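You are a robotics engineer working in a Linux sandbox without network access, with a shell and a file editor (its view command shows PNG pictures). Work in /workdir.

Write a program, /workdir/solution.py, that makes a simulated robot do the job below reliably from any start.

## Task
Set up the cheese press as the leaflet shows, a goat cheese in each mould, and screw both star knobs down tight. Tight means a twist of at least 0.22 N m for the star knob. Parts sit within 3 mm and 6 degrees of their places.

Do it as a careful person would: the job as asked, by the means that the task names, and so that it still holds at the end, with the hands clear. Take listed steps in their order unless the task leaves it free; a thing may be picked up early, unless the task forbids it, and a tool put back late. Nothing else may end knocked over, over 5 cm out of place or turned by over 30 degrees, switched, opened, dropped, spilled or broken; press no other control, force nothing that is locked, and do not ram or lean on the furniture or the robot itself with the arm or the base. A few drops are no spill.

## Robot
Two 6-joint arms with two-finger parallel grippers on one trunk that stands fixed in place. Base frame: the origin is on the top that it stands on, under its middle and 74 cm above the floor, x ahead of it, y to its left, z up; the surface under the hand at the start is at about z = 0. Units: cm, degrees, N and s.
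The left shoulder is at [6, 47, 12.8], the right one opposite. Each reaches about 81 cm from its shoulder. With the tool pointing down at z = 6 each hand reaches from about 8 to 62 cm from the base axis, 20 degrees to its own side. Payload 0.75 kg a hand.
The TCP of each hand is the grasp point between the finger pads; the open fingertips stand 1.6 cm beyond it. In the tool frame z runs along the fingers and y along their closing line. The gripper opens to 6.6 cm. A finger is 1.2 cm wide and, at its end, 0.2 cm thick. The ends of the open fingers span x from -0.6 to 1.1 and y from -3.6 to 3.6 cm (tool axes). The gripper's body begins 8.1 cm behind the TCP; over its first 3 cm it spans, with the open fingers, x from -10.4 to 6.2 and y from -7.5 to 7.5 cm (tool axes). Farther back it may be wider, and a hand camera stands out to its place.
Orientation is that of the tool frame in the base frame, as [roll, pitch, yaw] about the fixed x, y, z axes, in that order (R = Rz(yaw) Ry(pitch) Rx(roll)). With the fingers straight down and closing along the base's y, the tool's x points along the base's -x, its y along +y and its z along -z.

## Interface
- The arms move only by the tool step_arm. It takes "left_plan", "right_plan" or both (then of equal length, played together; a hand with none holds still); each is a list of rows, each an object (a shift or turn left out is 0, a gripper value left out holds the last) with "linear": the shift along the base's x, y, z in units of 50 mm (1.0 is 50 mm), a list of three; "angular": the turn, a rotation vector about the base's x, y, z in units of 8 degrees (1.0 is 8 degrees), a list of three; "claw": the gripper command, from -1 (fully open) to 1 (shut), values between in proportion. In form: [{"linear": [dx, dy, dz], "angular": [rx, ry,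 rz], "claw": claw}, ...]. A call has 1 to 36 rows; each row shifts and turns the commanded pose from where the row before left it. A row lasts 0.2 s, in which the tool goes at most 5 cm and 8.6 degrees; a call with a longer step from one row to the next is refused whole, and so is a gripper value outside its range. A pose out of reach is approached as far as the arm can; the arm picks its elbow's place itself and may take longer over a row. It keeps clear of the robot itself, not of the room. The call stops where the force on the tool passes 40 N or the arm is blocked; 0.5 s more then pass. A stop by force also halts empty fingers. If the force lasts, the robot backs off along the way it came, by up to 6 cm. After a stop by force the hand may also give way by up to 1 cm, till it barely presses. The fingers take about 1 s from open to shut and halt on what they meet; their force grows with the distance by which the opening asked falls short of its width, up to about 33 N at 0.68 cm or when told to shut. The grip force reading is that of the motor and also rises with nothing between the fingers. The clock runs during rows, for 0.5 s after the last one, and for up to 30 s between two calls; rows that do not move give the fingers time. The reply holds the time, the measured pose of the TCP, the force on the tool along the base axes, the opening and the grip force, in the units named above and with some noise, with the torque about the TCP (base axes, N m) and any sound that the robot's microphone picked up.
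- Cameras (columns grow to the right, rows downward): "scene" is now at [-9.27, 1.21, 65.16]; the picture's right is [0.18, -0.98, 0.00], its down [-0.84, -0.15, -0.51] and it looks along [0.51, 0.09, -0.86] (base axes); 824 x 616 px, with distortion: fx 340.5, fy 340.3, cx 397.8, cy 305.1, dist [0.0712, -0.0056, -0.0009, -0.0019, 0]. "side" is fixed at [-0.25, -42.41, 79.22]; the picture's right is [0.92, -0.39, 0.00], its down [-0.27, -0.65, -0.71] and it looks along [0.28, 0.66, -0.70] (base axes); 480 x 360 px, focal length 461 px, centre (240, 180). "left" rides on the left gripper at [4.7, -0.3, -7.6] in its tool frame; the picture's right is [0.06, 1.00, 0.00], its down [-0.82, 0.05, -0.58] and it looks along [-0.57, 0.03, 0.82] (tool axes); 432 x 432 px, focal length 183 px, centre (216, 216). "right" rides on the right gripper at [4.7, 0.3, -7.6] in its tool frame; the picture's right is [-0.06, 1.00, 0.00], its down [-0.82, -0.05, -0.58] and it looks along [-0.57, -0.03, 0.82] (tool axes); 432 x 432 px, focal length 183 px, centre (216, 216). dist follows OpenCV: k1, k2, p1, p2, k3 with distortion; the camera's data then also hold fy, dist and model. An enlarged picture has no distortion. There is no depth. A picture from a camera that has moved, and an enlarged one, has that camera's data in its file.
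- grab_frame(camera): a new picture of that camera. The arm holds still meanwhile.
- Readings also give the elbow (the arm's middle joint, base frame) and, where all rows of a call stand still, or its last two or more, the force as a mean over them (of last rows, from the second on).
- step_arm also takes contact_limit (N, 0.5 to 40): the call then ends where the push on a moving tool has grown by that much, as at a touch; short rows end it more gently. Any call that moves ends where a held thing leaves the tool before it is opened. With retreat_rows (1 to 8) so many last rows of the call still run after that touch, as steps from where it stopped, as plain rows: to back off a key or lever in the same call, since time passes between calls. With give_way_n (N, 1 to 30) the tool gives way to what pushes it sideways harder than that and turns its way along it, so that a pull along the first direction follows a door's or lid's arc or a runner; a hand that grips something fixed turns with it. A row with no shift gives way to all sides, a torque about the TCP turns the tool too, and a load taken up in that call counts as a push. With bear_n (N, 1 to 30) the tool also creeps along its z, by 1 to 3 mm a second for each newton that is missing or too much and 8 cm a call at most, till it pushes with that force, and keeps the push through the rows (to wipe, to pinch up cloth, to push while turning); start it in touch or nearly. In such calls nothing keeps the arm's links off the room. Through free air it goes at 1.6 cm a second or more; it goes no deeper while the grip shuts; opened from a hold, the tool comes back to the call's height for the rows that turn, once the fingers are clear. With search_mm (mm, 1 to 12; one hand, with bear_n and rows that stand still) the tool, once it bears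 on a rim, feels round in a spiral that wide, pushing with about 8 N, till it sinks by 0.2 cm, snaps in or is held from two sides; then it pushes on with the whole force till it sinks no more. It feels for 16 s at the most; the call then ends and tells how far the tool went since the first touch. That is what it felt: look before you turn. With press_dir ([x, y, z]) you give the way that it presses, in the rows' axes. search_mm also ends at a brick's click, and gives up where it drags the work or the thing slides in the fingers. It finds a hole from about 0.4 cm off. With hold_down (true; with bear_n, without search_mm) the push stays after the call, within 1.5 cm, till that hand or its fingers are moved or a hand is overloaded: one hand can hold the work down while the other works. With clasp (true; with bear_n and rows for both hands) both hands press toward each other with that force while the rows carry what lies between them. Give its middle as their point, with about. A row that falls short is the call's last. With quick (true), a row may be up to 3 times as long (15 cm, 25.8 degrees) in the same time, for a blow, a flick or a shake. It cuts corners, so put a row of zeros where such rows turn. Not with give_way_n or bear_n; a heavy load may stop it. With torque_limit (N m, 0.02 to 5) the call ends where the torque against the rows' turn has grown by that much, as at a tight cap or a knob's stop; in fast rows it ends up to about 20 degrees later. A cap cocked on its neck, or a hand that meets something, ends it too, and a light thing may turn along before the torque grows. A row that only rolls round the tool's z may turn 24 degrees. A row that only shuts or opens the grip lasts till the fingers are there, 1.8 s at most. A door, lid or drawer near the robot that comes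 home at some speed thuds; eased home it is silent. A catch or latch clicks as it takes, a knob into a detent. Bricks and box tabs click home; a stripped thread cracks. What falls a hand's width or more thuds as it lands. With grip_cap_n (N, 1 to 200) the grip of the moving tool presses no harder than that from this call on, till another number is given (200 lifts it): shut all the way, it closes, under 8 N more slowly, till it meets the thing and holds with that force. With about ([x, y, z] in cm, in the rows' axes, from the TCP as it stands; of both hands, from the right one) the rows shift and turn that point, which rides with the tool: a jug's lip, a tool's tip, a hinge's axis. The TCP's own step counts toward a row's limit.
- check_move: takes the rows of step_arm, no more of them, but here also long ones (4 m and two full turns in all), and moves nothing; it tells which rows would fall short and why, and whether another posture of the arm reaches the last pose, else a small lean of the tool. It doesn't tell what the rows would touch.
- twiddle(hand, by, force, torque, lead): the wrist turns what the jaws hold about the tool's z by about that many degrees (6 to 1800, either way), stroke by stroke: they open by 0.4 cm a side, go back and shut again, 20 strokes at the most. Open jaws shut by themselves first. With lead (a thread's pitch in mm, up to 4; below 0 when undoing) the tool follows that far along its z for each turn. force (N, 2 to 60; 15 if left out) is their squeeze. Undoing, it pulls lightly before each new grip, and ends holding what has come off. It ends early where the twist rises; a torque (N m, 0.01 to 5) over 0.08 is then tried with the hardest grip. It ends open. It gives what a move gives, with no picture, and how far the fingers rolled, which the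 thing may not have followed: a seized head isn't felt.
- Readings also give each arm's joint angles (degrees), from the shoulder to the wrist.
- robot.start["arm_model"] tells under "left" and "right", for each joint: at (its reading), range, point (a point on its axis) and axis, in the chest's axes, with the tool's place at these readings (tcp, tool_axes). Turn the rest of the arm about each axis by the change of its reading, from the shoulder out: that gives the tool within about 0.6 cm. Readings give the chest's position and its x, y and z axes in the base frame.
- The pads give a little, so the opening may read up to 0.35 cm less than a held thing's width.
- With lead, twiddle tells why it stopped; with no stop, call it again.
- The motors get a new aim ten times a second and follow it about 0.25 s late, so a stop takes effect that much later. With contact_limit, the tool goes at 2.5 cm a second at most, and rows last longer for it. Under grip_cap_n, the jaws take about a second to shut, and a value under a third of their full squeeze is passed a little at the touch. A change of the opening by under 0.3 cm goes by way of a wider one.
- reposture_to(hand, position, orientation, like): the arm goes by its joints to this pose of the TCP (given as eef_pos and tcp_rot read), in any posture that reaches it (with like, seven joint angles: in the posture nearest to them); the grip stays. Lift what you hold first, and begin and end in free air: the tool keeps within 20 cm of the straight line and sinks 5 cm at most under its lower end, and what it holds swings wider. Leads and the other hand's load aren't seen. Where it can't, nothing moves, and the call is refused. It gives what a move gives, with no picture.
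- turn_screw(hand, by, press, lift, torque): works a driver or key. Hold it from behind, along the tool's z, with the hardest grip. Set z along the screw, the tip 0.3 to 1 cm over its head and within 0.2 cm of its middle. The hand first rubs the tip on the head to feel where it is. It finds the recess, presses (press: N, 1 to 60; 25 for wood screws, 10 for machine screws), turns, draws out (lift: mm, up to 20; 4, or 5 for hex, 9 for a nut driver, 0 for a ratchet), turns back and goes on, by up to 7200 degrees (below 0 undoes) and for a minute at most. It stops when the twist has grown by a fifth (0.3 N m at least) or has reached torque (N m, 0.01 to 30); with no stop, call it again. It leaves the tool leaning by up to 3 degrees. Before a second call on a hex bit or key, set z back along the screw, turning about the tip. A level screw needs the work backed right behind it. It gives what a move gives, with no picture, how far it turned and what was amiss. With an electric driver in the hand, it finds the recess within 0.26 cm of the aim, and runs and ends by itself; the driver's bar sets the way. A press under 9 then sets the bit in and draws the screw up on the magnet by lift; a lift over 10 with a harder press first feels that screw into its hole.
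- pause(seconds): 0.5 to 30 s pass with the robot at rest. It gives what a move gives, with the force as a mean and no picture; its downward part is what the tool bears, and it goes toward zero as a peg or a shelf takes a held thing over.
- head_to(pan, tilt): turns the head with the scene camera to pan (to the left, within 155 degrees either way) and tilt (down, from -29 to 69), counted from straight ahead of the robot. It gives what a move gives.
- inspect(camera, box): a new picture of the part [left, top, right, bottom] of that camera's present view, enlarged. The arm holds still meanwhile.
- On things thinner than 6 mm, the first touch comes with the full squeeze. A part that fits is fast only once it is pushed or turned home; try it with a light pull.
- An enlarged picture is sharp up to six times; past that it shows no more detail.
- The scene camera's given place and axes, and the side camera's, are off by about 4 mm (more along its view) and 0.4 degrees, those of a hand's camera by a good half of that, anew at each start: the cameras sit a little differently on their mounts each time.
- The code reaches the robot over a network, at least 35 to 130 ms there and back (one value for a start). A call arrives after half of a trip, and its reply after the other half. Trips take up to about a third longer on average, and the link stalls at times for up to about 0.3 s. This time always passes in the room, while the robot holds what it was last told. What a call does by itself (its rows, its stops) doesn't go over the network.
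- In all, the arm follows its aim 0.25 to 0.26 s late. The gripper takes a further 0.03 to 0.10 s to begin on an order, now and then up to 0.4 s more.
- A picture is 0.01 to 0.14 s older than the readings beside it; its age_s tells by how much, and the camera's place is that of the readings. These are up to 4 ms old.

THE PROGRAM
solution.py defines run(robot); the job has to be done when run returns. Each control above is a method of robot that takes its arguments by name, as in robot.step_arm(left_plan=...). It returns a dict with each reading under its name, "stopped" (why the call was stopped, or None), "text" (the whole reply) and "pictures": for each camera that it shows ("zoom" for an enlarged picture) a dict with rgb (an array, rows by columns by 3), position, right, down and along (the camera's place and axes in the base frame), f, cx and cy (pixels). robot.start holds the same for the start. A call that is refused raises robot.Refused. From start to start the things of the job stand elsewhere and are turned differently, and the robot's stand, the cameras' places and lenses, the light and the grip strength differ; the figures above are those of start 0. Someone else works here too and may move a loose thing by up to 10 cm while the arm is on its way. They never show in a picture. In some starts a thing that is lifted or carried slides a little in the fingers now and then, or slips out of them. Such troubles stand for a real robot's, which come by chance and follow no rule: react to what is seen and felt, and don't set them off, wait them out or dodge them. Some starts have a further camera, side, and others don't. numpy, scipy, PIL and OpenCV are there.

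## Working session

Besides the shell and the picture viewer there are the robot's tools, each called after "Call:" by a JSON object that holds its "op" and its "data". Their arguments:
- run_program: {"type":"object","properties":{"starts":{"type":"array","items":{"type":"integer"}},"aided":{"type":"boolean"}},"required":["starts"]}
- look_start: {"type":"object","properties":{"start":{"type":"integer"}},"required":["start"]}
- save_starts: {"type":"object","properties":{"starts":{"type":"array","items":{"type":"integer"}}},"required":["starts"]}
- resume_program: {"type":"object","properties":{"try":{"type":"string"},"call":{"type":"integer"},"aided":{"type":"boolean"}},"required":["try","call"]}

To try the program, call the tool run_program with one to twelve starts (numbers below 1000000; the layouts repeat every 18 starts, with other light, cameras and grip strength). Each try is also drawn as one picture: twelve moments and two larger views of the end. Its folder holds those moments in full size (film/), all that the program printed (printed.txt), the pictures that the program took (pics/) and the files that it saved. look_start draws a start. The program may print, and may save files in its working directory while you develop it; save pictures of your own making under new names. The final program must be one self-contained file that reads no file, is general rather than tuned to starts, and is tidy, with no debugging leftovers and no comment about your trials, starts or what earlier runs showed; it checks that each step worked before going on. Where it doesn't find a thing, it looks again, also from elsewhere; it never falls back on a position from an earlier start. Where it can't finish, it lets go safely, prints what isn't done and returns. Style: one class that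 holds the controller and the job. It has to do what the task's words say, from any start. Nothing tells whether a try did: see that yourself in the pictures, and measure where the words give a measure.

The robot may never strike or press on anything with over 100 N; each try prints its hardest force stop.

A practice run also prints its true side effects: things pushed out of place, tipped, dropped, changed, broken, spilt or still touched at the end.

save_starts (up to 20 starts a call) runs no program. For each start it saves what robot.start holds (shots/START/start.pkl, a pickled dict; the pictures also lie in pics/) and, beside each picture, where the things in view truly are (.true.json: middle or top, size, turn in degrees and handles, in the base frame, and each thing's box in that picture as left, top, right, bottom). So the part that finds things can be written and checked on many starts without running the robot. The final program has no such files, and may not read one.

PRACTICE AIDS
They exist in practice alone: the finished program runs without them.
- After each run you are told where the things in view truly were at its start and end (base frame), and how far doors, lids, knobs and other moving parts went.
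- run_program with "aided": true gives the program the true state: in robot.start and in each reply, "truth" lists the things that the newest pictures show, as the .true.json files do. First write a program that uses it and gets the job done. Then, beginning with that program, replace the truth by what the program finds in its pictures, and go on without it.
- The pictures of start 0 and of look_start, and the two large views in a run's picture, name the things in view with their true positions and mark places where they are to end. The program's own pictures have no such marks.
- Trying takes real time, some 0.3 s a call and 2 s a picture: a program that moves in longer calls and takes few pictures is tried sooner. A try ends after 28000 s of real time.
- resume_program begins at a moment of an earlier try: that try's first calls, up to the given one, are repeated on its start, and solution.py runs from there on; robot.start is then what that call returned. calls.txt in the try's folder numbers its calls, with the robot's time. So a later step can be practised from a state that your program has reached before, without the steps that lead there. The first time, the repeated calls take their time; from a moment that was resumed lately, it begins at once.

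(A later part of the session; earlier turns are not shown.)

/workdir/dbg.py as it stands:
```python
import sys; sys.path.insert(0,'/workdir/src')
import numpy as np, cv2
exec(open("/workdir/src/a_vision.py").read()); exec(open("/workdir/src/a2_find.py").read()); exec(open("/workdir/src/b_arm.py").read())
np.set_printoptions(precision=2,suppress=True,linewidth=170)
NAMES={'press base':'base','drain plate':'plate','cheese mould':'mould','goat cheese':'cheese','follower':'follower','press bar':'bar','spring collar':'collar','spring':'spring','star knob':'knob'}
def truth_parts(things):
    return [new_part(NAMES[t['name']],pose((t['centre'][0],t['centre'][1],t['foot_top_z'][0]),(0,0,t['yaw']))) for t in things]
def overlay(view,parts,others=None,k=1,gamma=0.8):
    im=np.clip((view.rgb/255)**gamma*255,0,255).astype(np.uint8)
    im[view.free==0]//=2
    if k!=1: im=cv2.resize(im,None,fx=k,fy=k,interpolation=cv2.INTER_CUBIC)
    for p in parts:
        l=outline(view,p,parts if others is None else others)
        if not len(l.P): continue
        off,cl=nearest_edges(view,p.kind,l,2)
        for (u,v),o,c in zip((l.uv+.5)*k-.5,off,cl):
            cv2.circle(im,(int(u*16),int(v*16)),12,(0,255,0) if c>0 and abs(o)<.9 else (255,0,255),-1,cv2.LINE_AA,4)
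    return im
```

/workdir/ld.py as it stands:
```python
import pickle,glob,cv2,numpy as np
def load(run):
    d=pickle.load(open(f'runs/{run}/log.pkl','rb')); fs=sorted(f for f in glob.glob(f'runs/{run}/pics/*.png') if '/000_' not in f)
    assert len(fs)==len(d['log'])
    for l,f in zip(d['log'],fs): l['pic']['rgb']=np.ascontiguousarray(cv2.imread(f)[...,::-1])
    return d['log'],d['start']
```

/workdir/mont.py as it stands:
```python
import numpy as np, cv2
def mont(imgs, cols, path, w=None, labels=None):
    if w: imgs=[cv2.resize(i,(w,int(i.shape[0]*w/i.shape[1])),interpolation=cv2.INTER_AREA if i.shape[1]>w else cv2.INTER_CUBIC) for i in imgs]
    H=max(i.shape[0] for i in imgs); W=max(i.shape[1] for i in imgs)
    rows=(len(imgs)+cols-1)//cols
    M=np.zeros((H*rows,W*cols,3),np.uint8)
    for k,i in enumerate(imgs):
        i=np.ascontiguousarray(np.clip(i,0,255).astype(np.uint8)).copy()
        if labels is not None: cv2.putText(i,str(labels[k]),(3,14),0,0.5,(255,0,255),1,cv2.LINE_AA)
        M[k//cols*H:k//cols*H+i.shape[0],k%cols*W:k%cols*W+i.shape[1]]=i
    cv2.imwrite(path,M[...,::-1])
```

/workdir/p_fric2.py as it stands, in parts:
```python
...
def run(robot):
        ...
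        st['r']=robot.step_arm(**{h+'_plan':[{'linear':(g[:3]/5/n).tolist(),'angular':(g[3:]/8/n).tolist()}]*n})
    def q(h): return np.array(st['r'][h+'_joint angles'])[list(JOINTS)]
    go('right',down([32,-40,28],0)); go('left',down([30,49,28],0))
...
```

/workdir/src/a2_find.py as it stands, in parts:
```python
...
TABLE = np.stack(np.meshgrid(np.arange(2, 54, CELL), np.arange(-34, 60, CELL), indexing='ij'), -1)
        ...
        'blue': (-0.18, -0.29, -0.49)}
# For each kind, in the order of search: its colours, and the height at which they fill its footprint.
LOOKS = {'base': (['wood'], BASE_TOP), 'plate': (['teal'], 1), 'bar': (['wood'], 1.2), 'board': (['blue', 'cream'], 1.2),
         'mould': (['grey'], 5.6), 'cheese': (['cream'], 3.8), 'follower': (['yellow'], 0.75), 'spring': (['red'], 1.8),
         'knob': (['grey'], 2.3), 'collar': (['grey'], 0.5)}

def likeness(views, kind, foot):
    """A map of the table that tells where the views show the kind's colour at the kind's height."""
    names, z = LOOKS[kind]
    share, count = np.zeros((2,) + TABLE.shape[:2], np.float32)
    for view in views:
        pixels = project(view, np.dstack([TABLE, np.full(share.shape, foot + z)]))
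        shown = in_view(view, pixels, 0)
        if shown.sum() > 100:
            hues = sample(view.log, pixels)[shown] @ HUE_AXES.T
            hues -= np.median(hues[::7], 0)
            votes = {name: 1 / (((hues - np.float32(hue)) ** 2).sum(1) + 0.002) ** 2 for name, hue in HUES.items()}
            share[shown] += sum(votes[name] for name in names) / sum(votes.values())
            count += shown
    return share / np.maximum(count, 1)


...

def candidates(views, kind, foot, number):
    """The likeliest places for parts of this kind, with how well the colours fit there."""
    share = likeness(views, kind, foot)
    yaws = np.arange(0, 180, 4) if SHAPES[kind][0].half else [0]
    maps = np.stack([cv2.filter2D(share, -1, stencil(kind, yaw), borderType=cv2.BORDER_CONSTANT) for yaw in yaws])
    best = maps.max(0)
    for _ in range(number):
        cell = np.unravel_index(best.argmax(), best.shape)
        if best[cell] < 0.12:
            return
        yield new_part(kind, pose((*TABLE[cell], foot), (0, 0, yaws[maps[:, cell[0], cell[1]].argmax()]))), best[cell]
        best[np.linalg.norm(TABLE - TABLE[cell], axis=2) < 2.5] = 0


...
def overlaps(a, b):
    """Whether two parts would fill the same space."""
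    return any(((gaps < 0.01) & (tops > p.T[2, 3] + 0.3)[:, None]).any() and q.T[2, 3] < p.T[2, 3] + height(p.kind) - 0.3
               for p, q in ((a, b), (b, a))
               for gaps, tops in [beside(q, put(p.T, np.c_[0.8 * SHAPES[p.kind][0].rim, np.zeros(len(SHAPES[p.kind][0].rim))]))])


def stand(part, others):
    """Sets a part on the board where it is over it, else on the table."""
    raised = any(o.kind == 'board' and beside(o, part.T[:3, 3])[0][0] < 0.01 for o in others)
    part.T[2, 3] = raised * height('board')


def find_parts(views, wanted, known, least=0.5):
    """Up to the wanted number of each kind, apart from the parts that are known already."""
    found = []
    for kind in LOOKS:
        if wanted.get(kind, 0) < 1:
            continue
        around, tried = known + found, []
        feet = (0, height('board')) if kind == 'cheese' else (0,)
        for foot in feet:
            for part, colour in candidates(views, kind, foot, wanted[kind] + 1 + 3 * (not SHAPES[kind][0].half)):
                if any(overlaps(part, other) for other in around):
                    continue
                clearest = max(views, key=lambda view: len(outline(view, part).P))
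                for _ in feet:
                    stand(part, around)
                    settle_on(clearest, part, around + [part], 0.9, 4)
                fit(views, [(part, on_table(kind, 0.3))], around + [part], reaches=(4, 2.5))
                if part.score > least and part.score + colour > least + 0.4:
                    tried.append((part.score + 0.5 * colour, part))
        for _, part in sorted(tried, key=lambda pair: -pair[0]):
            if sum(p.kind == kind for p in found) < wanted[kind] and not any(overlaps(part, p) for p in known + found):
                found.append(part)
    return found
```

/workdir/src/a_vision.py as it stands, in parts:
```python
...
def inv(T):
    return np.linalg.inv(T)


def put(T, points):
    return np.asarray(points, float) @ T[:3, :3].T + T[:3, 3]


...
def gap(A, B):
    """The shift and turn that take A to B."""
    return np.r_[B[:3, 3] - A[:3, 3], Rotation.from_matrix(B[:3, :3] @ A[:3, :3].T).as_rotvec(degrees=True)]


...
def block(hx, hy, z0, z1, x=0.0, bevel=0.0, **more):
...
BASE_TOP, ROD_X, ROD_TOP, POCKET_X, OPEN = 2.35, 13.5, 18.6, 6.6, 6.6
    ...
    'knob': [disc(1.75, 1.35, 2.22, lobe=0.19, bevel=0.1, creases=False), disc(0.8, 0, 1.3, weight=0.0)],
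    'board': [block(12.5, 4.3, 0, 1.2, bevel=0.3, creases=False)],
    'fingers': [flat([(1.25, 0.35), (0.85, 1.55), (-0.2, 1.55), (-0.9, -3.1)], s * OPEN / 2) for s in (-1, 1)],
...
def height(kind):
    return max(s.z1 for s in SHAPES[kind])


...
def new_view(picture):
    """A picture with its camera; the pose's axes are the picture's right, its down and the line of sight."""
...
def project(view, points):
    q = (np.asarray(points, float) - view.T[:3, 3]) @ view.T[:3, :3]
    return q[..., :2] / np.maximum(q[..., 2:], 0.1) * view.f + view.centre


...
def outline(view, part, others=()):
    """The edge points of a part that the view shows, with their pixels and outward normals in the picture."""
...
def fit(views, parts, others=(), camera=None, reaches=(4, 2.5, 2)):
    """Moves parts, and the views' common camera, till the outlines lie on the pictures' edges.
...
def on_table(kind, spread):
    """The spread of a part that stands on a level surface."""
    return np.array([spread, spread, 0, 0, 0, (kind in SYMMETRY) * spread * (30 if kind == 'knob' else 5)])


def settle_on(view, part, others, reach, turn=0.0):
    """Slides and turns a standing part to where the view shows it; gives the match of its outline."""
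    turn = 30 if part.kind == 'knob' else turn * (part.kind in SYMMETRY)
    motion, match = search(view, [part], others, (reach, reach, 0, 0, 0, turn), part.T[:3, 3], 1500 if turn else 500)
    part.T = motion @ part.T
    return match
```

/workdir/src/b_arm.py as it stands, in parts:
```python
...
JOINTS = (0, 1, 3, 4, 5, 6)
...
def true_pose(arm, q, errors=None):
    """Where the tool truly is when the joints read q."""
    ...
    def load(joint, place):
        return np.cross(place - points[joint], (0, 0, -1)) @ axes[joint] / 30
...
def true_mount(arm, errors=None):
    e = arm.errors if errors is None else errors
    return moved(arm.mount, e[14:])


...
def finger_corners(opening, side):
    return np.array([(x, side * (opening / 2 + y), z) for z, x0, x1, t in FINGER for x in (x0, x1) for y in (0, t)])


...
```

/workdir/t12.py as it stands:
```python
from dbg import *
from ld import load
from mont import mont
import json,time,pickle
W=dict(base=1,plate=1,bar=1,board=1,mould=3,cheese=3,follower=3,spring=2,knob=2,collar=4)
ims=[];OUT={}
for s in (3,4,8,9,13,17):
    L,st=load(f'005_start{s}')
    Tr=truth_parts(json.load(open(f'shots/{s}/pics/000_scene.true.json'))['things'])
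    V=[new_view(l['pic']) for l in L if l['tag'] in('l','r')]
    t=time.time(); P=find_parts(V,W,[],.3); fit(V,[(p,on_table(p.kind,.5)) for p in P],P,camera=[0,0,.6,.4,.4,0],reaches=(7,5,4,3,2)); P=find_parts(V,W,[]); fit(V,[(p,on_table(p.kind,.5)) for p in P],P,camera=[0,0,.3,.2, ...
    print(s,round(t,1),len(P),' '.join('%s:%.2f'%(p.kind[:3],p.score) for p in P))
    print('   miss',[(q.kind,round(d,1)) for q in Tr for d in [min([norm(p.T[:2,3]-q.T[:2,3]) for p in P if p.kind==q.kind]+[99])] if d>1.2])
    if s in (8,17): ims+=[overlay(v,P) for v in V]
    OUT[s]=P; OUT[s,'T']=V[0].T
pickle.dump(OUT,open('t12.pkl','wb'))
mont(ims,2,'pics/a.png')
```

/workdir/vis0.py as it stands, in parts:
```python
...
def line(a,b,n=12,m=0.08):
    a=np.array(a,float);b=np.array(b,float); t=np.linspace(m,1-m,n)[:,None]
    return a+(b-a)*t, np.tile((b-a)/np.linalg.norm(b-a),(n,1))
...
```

```bash
cd /workdir && cat > t15.py <<'E'
from dbg import *
import pickle
for s in (3,8,13):
    L=pickle.load(open(f'runs/008_start{s}/log.pkl','rb'))
    for h in('left','right'):
      for b in range(3):
        R=[l[h] for l in L[60*b:60*b+60]]
        u=np.array([r['c']-r['q'] for r in R]); 
        tau=np.array([np.r_[r['J'][:3].T@np.array(r['W'][:3])*np.degrees(1)/100+r['J'][3:].T@np.array(r['W'][3:])] for r in R])
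        f=[np.polyfit(tau[:,j],u[:,j],1) for j in range(6)]
        res=np.array([np.std(u[:,j]-np.polyval(f[j],tau[:,j])) for j in range(6)])
        dq=np.diff([r['q'] for r in R],axis=0); u1=u[1:]
        half=np.array([(np.median(u1[dq[:,j]>.08,j])-np.median(u1[dq[:,j]<-.08,j]))/2 for j in range(6)])
        th=np.array([(np.median(tau[1:][dq[:,j]>.08,j]),np.median(tau[1:][dq[:,j]<-.08,j])) for j in range(6)])
        print(s,h[0],b,'k',np.array(f)[:,0],'res',res,'half',half,'tau',(th[:,0]-th[:,1])/2,'mid',th.mean(1))
L=pickle.load(open(f'runs/008_start3/log.pkl','rb')); R=[l['left'] for l in L[:30]]
for r in R: print(r['c']-R[0]['c'],r['q']-R[0]['c'])
E
python t15.py
```

```text
3 l 0 k [-0.24 -0.38 -0.17 -0.6  -0.02 -2.16] res [0.14 0.34 0.2  0.16 0.18 0.19] half [ 0.08  0.53  0.27  0.13 -0.03  0.09] tau [-0.11 -0.7  -1.45 -0.1   0.18 -0.01] mid [-0.02  0.29  0.31  0.01 -0.43 -0.01]
3 l 1 k [-0.15 -0.46 -0.12 -0.46 -0.09 -2.75] res [0.12 0.41 0.24 0.15 0.21 0.18] half [0.11 0.74 0.22 0.09 0.17 0.14] tau [-0.02 -1.04 -0.97 -0.05  0.14 -0.02] mid [-0.03  0.11 -0.3  -0.02 -0.25 -0.  ]
3 l 2 k [-0.07 -0.34 -0.21 -0.77 -0.14  0.17] res [0.13 0.28 0.16 0.17 0.18 0.21] half [-0.01  0.33  0.37  0.15  0.14  0.07] tau [-0.08 -0.43 -1.7  -0.05 -0.36 -0.01] mid [-0.04 -0.01  0.06  0.03 -0.21 -0.01]
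3 r 0 k [-0.2  -0.33 -0.16 -0.65 -0.07 -2.28] res [0.13 0.35 0.16 0.12 0.15 0.17] half [0.1  0.6  0.33 0.08 0.09 0.02] tau [-0.14 -0.41 -2.03 -0.1  -0.03 -0.02] mid [ 0.02  0.28  0.25  0.01 -0.06 -0.  ]
3 r 1 k [-0.07 -0.36 -0.16 -0.63 -0.1  -1.43] res [0.13 0.37 0.22 0.16 0.19 0.18] half [0.13 0.62 0.32 0.07 0.11 0.04] tau [ 0.03 -0.65 -1.26 -0.08 -0.31  0.  ] mid [-0.02 -0.27 -0.06  0.01  0.21 -0.01]
3 r 2 k [-0.27 -0.32 -0.18 -0.47 -0.17 -0.85] res [0.13 0.27 0.17 0.14 0.14 0.21] half [-0.02  0.34  0.34 -0.01  0.13 -0.01] tau [-0.08 -0.34 -1.92 -0.02 -0.15  0.  ] mid [-0.08 -0.02  0.19  0.01 -0.16  0.  ]
8 l 0 k [-0.22 -0.43 -0.21 -0.69 -0.04  0.1 ] res [0.12 0.35 0.19 0.17 0.21 0.18] half [0.05 0.56 0.36 0.07 0.19 0.04] tau [-0.04 -0.61 -1.05 -0.07 -0.18 -0.  ] mid [ 0.01  0.41  0.04  0.02 -0.04 -0.01]
8 l 1 k [-0.2  -0.46 -0.15 -0.73 -0.   -2.58] res [0.15 0.43 0.23 0.17 0.23 0.17] half [0.12 0.79 0.27 0.12 0.08 0.06] tau [-0.1  -1.06 -1.41 -0.11  0.02 -0.  ] mid [-0.09  0.08  0.35 -0.03 -0.03 -0.  ]
8 l 2 k [-0.15 -0.31 -0.2  -0.7  -0.16 -0.11] res [0.14 0.31 0.19 0.14 0.17 0.22] half [0.03 0.34 0.34 0.03 0.15 0.02] tau [-0.08 -0.23 -1.18 -0.05 -0.34 -0.01] mid [-0.05 -0.11 -0.35  0.02 -0.07  0.01]
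8 r 0 k [-0.15 -0.4  -0.16 -0.75 -0.   -2.94] res [0.13 0.34 0.23 0.15 0.19 0.18] half [0.07 0.64 0.32 0.05 0.12 0.09] tau [-0.07 -0.61 -1.56 -0.07  0.18 -0.01] mid [-0.    0.6   0.06  0.01 -0.12 -0.  ]
8 r 1 k [-0.17 -0.4  -0.16 -0.31 -0.03 -0.66] res [0.18 0.37 0.22 0.15 0.22 0.21] half [ 0.21  0.63  0.3  -0.01  0.14 -0.01] tau [-0.11 -0.83 -1.49 -0.03 -0.04 -0.01] mid [ 0.   -0.11  0.15  0.02  0.05 -0.02]
8 r 2 k [-0.16 -0.27 -0.22 -0.67 -0.16 -0.85] res [0.16 0.31 0.18 0.13 0.18 0.21] half [0.02 0.34 0.39 0.   0.1  0.01] tau [-0.08 -0.39 -1.29 -0.01 -0.34 -0.01] mid [-0.03  0.11  0.07 -0.   -0.22  0.01]
13 l 0 k [-0.38 -0.43 -0.19 -0.62 -0.04 -3.83] res [0.16 0.34 0.2  0.16 0.2  0.22] half [0.14 0.54 0.32 0.08 0.09 0.03] tau [-0.12 -0.5  -1.1  -0.12 -0.15 -0.02] mid [ 0.05  0.46  0.4   0.03  0.09 -0.  ]
13 l 1 k [-0.33 -0.49 -0.13 -0.62 -0.03 -2.76] res [0.12 0.4  0.22 0.15 0.17 0.18] half [ 0.11  0.79  0.31  0.06 -0.03  0.08] tau [-0.2  -0.86 -1.2  -0.12  0.24 -0.01] mid [-0.05 -0.07  0.11  0.03 -0.34 -0.  ]
13 l 2 k [ 0.04 -0.46 -0.2  -0.69 -0.09  1.99] res [0.17 0.34 0.15 0.15 0.17 0.21] half [-0.02  0.43  0.33  0.1   0.13 -0.17] tau [-0.08 -0.44 -1.68 -0.05 -0.35  0.  ] mid [-0.01  0.11 -0.06  0.02 -0.18 -0.  ]
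13 r 0 k [-0.42 -0.39 -0.13 -0.62 -0.1  -1.8 ] res [0.15 0.34 0.18 0.16 0.18 0.18] half [0.16 0.63 0.26 0.13 0.09 0.07] tau [-0.19 -0.95 -1.66 -0.09  0.12 -0.02] mid [ 0.07  0.3   0.25  0.   -0.3  -0.  ]
13 r 1 k [-0.3  -0.38 -0.17 -0.4  -0.07 -1.57] res [0.15 0.4  0.18 0.15 0.2  0.18] half [ 0.15  0.68  0.33  0.02  0.07 -0.06] tau [-0.1  -1.17 -1.62 -0.1  -0.21  0.01] mid [ 0.03  0.13  0.2   0.03 -0.15 -0.01]
13 r 2 k [-0.09 -0.31 -0.22 -0.72 -0.13 -1.84] res [0.15 0.31 0.21 0.13 0.15 0.22] half [ 0.03  0.37  0.39  0.07  0.09 -0.11] tau [-0.12 -0.27 -1.4  -0.05 -0.33  0.01] mid [ 0.02  0.04  0.03  0.03 -0.26 -0.  ]
[0. 0. 0. 0. 0. 0.] [-0.21  0.03  0.48  0.07 -0.3  -0.4 ]
[ 0.06 -0.21 -0.01 -0.04  0.2   0.19] [-0.05  0.17  0.35  0.07 -0.01 -0.24]
[ 0.2  -0.41 -0.07 -0.25  0.36  0.29] [ 0.17  0.12  0.44 -0.12  0.05  0.49]
[ 0.32 -0.57 -0.22 -0.52  0.43  0.47] [ 0.16  0.15  0.38 -0.22  0.38  0.47]
[ 0.25 -0.65 -0.4  -0.76  0.5   0.46] [ 0.13  0.07  0.21 -0.53  0.52  0.43]
[ 0.21 -1.12 -0.26 -0.79  0.68  0.18] [ 0.31  0.03  0.16 -0.83  0.61  0.29]
[ 0.02 -1.35  0.05 -0.94  0.84 -0.06] [ 0.18 -0.25  0.15 -0.83  0.8   0.25]
[-0.17 -1.83  0.05 -1.2   1.14 -0.34] [-0.23 -0.4   0.19 -0.84  1.2  -0.26]
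[-0.33 -1.37  0.16 -1.04  1.01 -0.62] [-0.22 -0.45  0.38 -0.84  0.96 -0.24]
[-0.17 -1.12  0.53 -1.02  0.75 -0.6 ] [-0.23 -0.43  0.84 -0.85  0.58 -0.55]
[ 0.   -1.    0.58 -0.93  0.58 -0.44] [-0.02 -0.45  0.88 -0.85  0.36 -0.53]
[ 0.19 -0.82  0.8  -0.75  0.32 -0.39] [-0.02 -0.43  0.85 -0.85  0.46 -0.54]
[ 0.2  -0.64  0.77 -0.56  0.24 -0.18] [ 0.15 -0.42  0.89 -0.84  0.43 -0.36]
[ 0.29 -0.15  0.46 -0.65  0.16  0.08] [ 0.17  0.02  0.88 -0.85  0.28 -0.34]
[ 0.47  0.26  0.19 -0.94 -0.12  0.3 ] [ 0.2   0.46  0.77 -0.85  0.26 -0.11]
[ 0.55  0.71 -0.03 -1.11 -0.18  0.46] [ 0.38  0.79  0.78 -0.83 -0.27  0.38]
[ 0.75  0.42 -0.16 -1.06  0.03  0.52] [ 0.55  0.77  0.57 -0.92 -0.23  0.54]
[ 0.78  0.22 -0.18 -0.84  0.05  0.64] [ 0.81  0.78  0.39 -0.92  0.04  0.7 ]
[ 0.8   0.19 -0.53 -0.65  0.2   0.69] [ 0.77  0.78  0.36 -0.62  0.06  0.67]
[ 0.81 -0.1  -0.61 -0.4   0.35  0.98] [ 0.81  0.82 -0.1  -0.62  0.39  0.7 ]
[ 0.95 -0.56 -0.64 -0.15  0.46  1.08] [ 0.84  0.8  -0.14 -0.32  0.45  0.74]
[ 1.09 -0.95 -0.96 -0.06  0.7   1.01] [ 1.    0.45 -0.37 -0.22  0.82  0.81]
[ 1.24 -1.38 -1.01  0.15  0.95  1.31] [ 1.2  -0.14 -0.47  0.19  1.02  1.02]
[ 1.05 -1.62 -1.36  0.36  1.04  1.08] [ 1.24 -0.2  -0.81  0.19  1.32  1.06]
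[ 0.97 -1.32 -1.31  0.08  1.24  0.83] [ 1.1  -0.32 -0.88  0.18  1.31  0.91]
[ 0.86 -0.92 -0.91 -0.02  1.19  0.71] [ 1.06 -0.4  -0.78 -0.02  1.29  0.86]
[ 0.82 -0.48 -0.68 -0.17  0.92  0.69] [ 1.04 -0.4  -0.35 -0.02  0.86  0.85]
[ 0.63 -0.39 -0.48 -0.17  0.87  0.42] [ 0.77 -0.17 -0.25 -0.02  0.83  0.58]
[ 0.49 -0.06 -0.23 -0.2   0.94  0.25] [ 0.54  0.01 -0.17 -0.02  0.87  0.44]
[ 0.46  0.09  0.05 -0.47  1.05  0.18] [ 0.57  0.17  0.07 -0.53  0.86  0.46]
```

```bash
cd /workdir
cat > t16.py <<'E'
from dbg import *
from ld import load
from mont import mont
import pickle
F=pickle.load(open('t12.pkl','rb')); ims=[]
for s in (3,8,9,17):
    L,st=load(f'005_start{s}')
    V=[new_view(l['pic']) for l in L if l['tag'] in('l','r')]; M=F[s,'T']@inv(V[0].T)
    for v in V: v.T=M@v.T
    P=F[s]
    for kind,n in (('board',1),('knob',4),('collar',7)):
        ims.append(np.dstack([likeness(V,kind,0)[::-1,::-1]*255]*3))
        around=[p for p in P if list(LOOKS).index(p.kind)<list(LOOKS).index(kind)]
        for part,c in candidates(V,kind,0,n):
            T0=part.T; ov=[o.kind for o in around if overlaps(part,o)]
            v=max(V,key=lambda view: len(outline(view, part).P)); m=settle_on(v,part,around+[part],.9,4); fit(V,[(part,on_table(kind,.3))],around+[part],reaches=(4,2.5))
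            if kind!='collar' or s==17: print(s,kind,T0[:2,3],round(float(c),2),ov,gap(T0,part.T)[[0,1,5]],round(m,2),round(part.score,2))
mont(ims,3,'pics/a.png')
E
python t16.py
```

```text
3 board [28.5  35.75] 0.56 [] [ 0.33  0.36 -0.01] 0.74 0.47
3 knob [38.5  27.25] 0.9 ['mould'] [0. 0. 0.] 0.0 0.0
3 knob [19.75 27.25] 0.89 ['mould'] [-0.6  -0.1  -9.92] 0.57 0.4
3 knob [28.   28.25] 0.88 ['mould'] [-0.05 -0.14 -2.23] 0.0 0.0
3 knob [34.   18.75] 0.83 [] [ 0.27  0.08 -9.72] 0.93 0.87
8 board [26.75 36.5 ] 0.6 [] [0.38 0.22 1.41] 0.84 0.6
8 knob [36.5  27.75] 0.9 ['mould'] [0. 0. 0.] 0.0 0.0
8 knob [17.75 27.25] 0.88 ['mould'] [ 0.91 -0.25 -0.2 ] 0.83 0.17
8 knob [27.   27.75] 0.88 ['mould'] [0. 0. 0.] 0.0 0.0
8 knob [32.5 19. ] 0.83 [] [ 0.55  0.29 12.63] 0.99 0.83
9 board [27.   36.25] 0.59 [] [0.44 0.49 1.43] 0.81 0.47
9 knob [28.75 27.75] 0.9 ['mould'] [-0.05 -0.19 -2.75] 0.0 0.0
9 knob [38.  27.5] 0.9 ['mould'] [0. 0. 0.] 0.0 0.0
9 knob [ 9.5 17. ] 0.84 ['mould'] [ 0.9  -0.47 26.99] 0.7 0.08
9 knob [45.75 24.5 ] 0.83 [] [ 0.22  0.19 18.47] 0.98 0.77
17 board [8.75 8.  ] 0.65 [] [ 0.96 -0.26  3.15] 0.04 0.02
17 knob [42.75 26.75] 0.9 ['mould'] [0. 0. 0.] 0.0 0.0
17 knob [29.5  27.75] 0.89 ['mould'] [-0.04 -0.17 -2.49] 0.0 0.0
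17 knob [22. 23.] 0.88 ['mould'] [-0.28 -0.16  5.76] 0.33 0.03
17 knob [39.75 -0.75] 0.8 [] [-0.04 -0.09 12.43] 0.56 0.21
17 collar [41.25 -0.75] 0.94 [] [0.1  0.03 0.  ] 1.0 0.91
17 collar [40.75  4.  ] 0.94 [] [ 0.04 -0.01  0.  ] 1.0 0.87
17 collar [39.5  18.75] 0.93 [] [0.01 0.01 0.  ] 1.0 0.9
17 collar [44.25 26.5 ] 0.72 [] [0. 0. 0.] 0.0 0.0
17 collar [13.  54.5] 0.72 [] [0.76 0.64 0.  ] 0.2 0.19
17 collar [33. 14.] 0.71 ['knob'] [0. 0. 0.] 0.0 0.0
17 collar [31.  27.5] 0.69 ['mould'] [-0.39  0.04  0.  ] 0.0 0.17
```

View /workdir/pics/a.png

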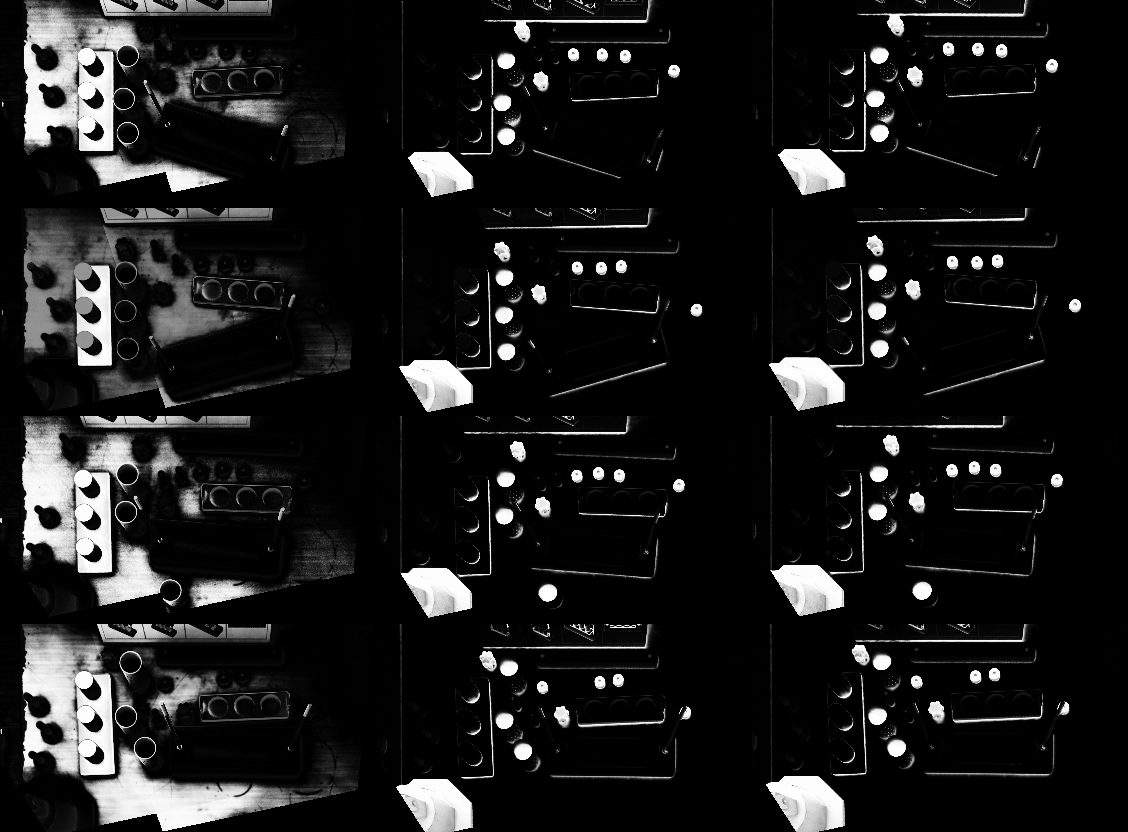

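```bash
cd /workdir && python - <<'E'
s=open('src/a2_find.py').read()
s=s.replace("""            hues -= np.median(hues[::7], 0)
""","""            hues -= np.median(hues[::7], 0)
            bare = (np.abs(hues) < (0.2, 0.05, 0.06)).all(1)
            plane = np.c_[TABLE[shown], np.ones(len(hues))]
            hues[:, 0] -= plane @ np.linalg.lstsq(plane[bare][::7], hues[bare][::7, 0], rcond=None)[0]
""")
s=s.replace("""LOOKS = {'base': (['wood'], BASE_TOP), 'plate': (['teal'], 1), 'bar': (['wood'], 1.2), 'board': (['blue', 'cream'], 1.2),
         'mould': (['grey'], 5.6), 'cheese': (['cream'], 3.8), 'follower': (['yellow'], 0.75), 'spring': (['red'], 1.8),
         'knob': (['grey'], 2.3), 'collar': (['grey'], 0.5)}""","""LOOKS = {'base': ('wood', BASE_TOP), 'plate': ('teal', 1), 'bar': ('wood', 1.2), 'board': ('blue', 1), 'mould': ('grey', 5.6),
         'cheese': ('cream', 3.8), 'follower': ('yellow', 0.75), 'spring': ('red', 1.8), 'knob': ('grey', 1.9),
         'collar': ('grey', 0.5)}""").replace("its colours, and the height at which they fill","its colour, and the height at which that fills")
s=s.replace("names, z = LOOKS[kind]","colour, z = LOOKS[kind]").replace("sum(votes[name] for name in names) /","votes[colour] /")
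s=s.replace("def candidates(views, kind, foot, number):","def candidates(views, kind, foot):").replace("for _ in range(number):","for _ in range(3 if len(yaws) > 1 else 14):")
a=s.index("def find_parts")
s=s[:a]+'''def find_parts(views, wanted, known, least=0.55):
    """Up to the wanted number of each kind, apart from the parts that are known already."""
    found = []
    for kind in filter(wanted.get, LOOKS):
        around, tried = known + found, []
        feet = (height('board'), 0) if kind == 'cheese' else (0,)
        for part, colour in (pair for foot in feet for pair in candidates(views, kind, foot)):
            sure = [p for merit, p in tried if merit > 0.78]
            if len(sure) >= wanted[kind]:
                break
            if any(overlaps(part, other) for other in around + sure):
                continue
            clearest = max(views, key=lambda view: len(outline(view, part).P))
            for _ in feet:
                stand(part, around)
                match = settle_on(clearest, part, around + [part], 0.9, 4)
            if match > 0.4 and not any(overlaps(part, other) for other in around + sure):
                fit(views, [(part, on_table(kind, 0.3))], around + [part], reaches=(4, 2.5))
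                tried.append((0.6 * part.score + 0.25 * match + 0.15 * colour, part))
        for merit, part in sorted(tried, key=lambda pair: -pair[0]):
            room = sum(p.kind == kind for p in found) < wanted[kind] and not any(overlaps(part, p) for p in found)
            if room and merit > least - 0.15 * (kind == 'board'):
                found.append(part)
    return found
'''
open('src/a2_find.py','w').write(s)
s=open('src/a_vision.py').read()
s=s.replace("block(12.5, 4.3, 0, 1.2,","block(12.5, 4.28, 0, 1.12,")
open('src/a_vision.py','w').write(s)
E
sed -i 's/\[\],.3); fit/[],.45); fit/' t12.py; python t12.py
```

```text
3 6.3 21 bas:0.79 pla:0.99 bar:1.00 boa:0.90 mou:0.95 mou:0.84 mou:0.84 che:0.99 che:1.00 che:0.96 fol:0.95 fol:0.91 fol:0.89 spr:0.91 spr:0.91 kno:0.86 kno:0.65 col:0.92 col:0.90 col:0.87 col:0.87
   miss []
4 4.8 21 bas:0.78 pla:1.00 bar:0.99 boa:0.90 mou:0.84 mou:0.88 mou:0.81 che:1.00 che:0.98 che:0.96 fol:0.96 fol:0.90 fol:0.92 spr:0.91 spr:0.89 kno:0.93 kno:0.76 col:1.00 col:0.98 col:0.96 col:0.94
   miss []
8 4.8 21 bas:0.77 pla:1.00 bar:0.99 boa:0.87 mou:0.93 mou:0.84 mou:0.73 che:0.99 che:0.98 che:0.98 fol:0.93 fol:0.90 fol:0.91 spr:0.95 spr:0.91 kno:0.84 kno:0.84 col:0.98 col:0.87 col:0.89 col:0.92
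   miss []
9 5.2 21 bas:0.76 pla:0.99 bar:0.96 boa:0.88 mou:0.96 mou:0.82 mou:0.79 che:1.00 che:0.98 che:0.96 fol:0.95 fol:0.91 fol:0.85 spr:0.93 spr:0.90 kno:0.84 kno:0.78 col:0.97 col:0.94 col:0.88 col:0.86
   miss []
13 4.8 21 bas:0.74 pla:0.98 bar:1.00 boa:0.87 mou:0.94 mou:0.85 mou:0.78 che:0.96 che:1.00 che:0.97 fol:0.92 fol:0.92 fol:0.83 spr:0.93 spr:0.94 kno:0.83 kno:0.78 col:1.00 col:0.98 col:0.97 col:0.87
   miss []
17 7.2 21 bas:0.74 pla:0.99 bar:1.00 boa:0.91 mou:0.86 mou:0.81 mou:0.84 che:1.00 che:0.97 che:0.99 fol:0.93 fol:0.92 fol:0.83 spr:0.90 spr:0.90 kno:0.78 kno:0.80 col:0.91 col:0.90 col:0.88 col:0.89
   miss []
```

```bash
cd /workdir && cat > t17.py <<'E'
from dbg import *
from ld import load
from mont import mont
import pickle
O=pickle.load(open('t3.pkl','rb')); s=8
L,st=load(f'005_start{s}'); M=O[s]['scene']@inv(new_view([l['pic'] for l in L if l['tag']=='l'][0]).T)
BOX=[(-3.3,3.3,-7.5,7.5,-11,-8.1),(3.3,6.2,-1.3,1.3,-11,-6.8),(-10.4,-3.3,-3,3,-15,-9.5),(-3,3,-3,3,-20,-11)]
ims=[]
for l in L:
    if l['tag']!='hand': continue
    v=new_view(l['pic']); v.T=M@v.T
    h='right' if l['read']['right_eef_pos'][1]>-30 else 'left'; arm=O[s][h]
    T=true_pose(arm,np.array(l['read'][h+'_joint angles'])[list(JOINTS)])@true_mount(arm)@inv(arm.mount)
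    im=((l['pic']['rgb']/255)**.55*255).astype(np.uint8)
    for b in BOX:
        c=np.array([(x,y,z) for x in b[:2] for y in b[2:4] for z in b[4:]]); uv=project(v,put(T,c)).astype(int)
        for i in range(8):
            for k in(1,2,4):
                if not i&k: cv2.line(im,tuple(uv[i].tolist()),tuple(uv[i|k].tolist()),(0,255,0),1)
    for sd in(-1,1):
        for u in project(v,put(T,finger_corners(6.6,sd))): cv2.circle(im,tuple(u.astype(int).tolist()),2,(255,0,0),-1)
    ims.append(im)
mont(ims,2,'pics/a.png')
E
python t17.py
```

```text
(no output)
```

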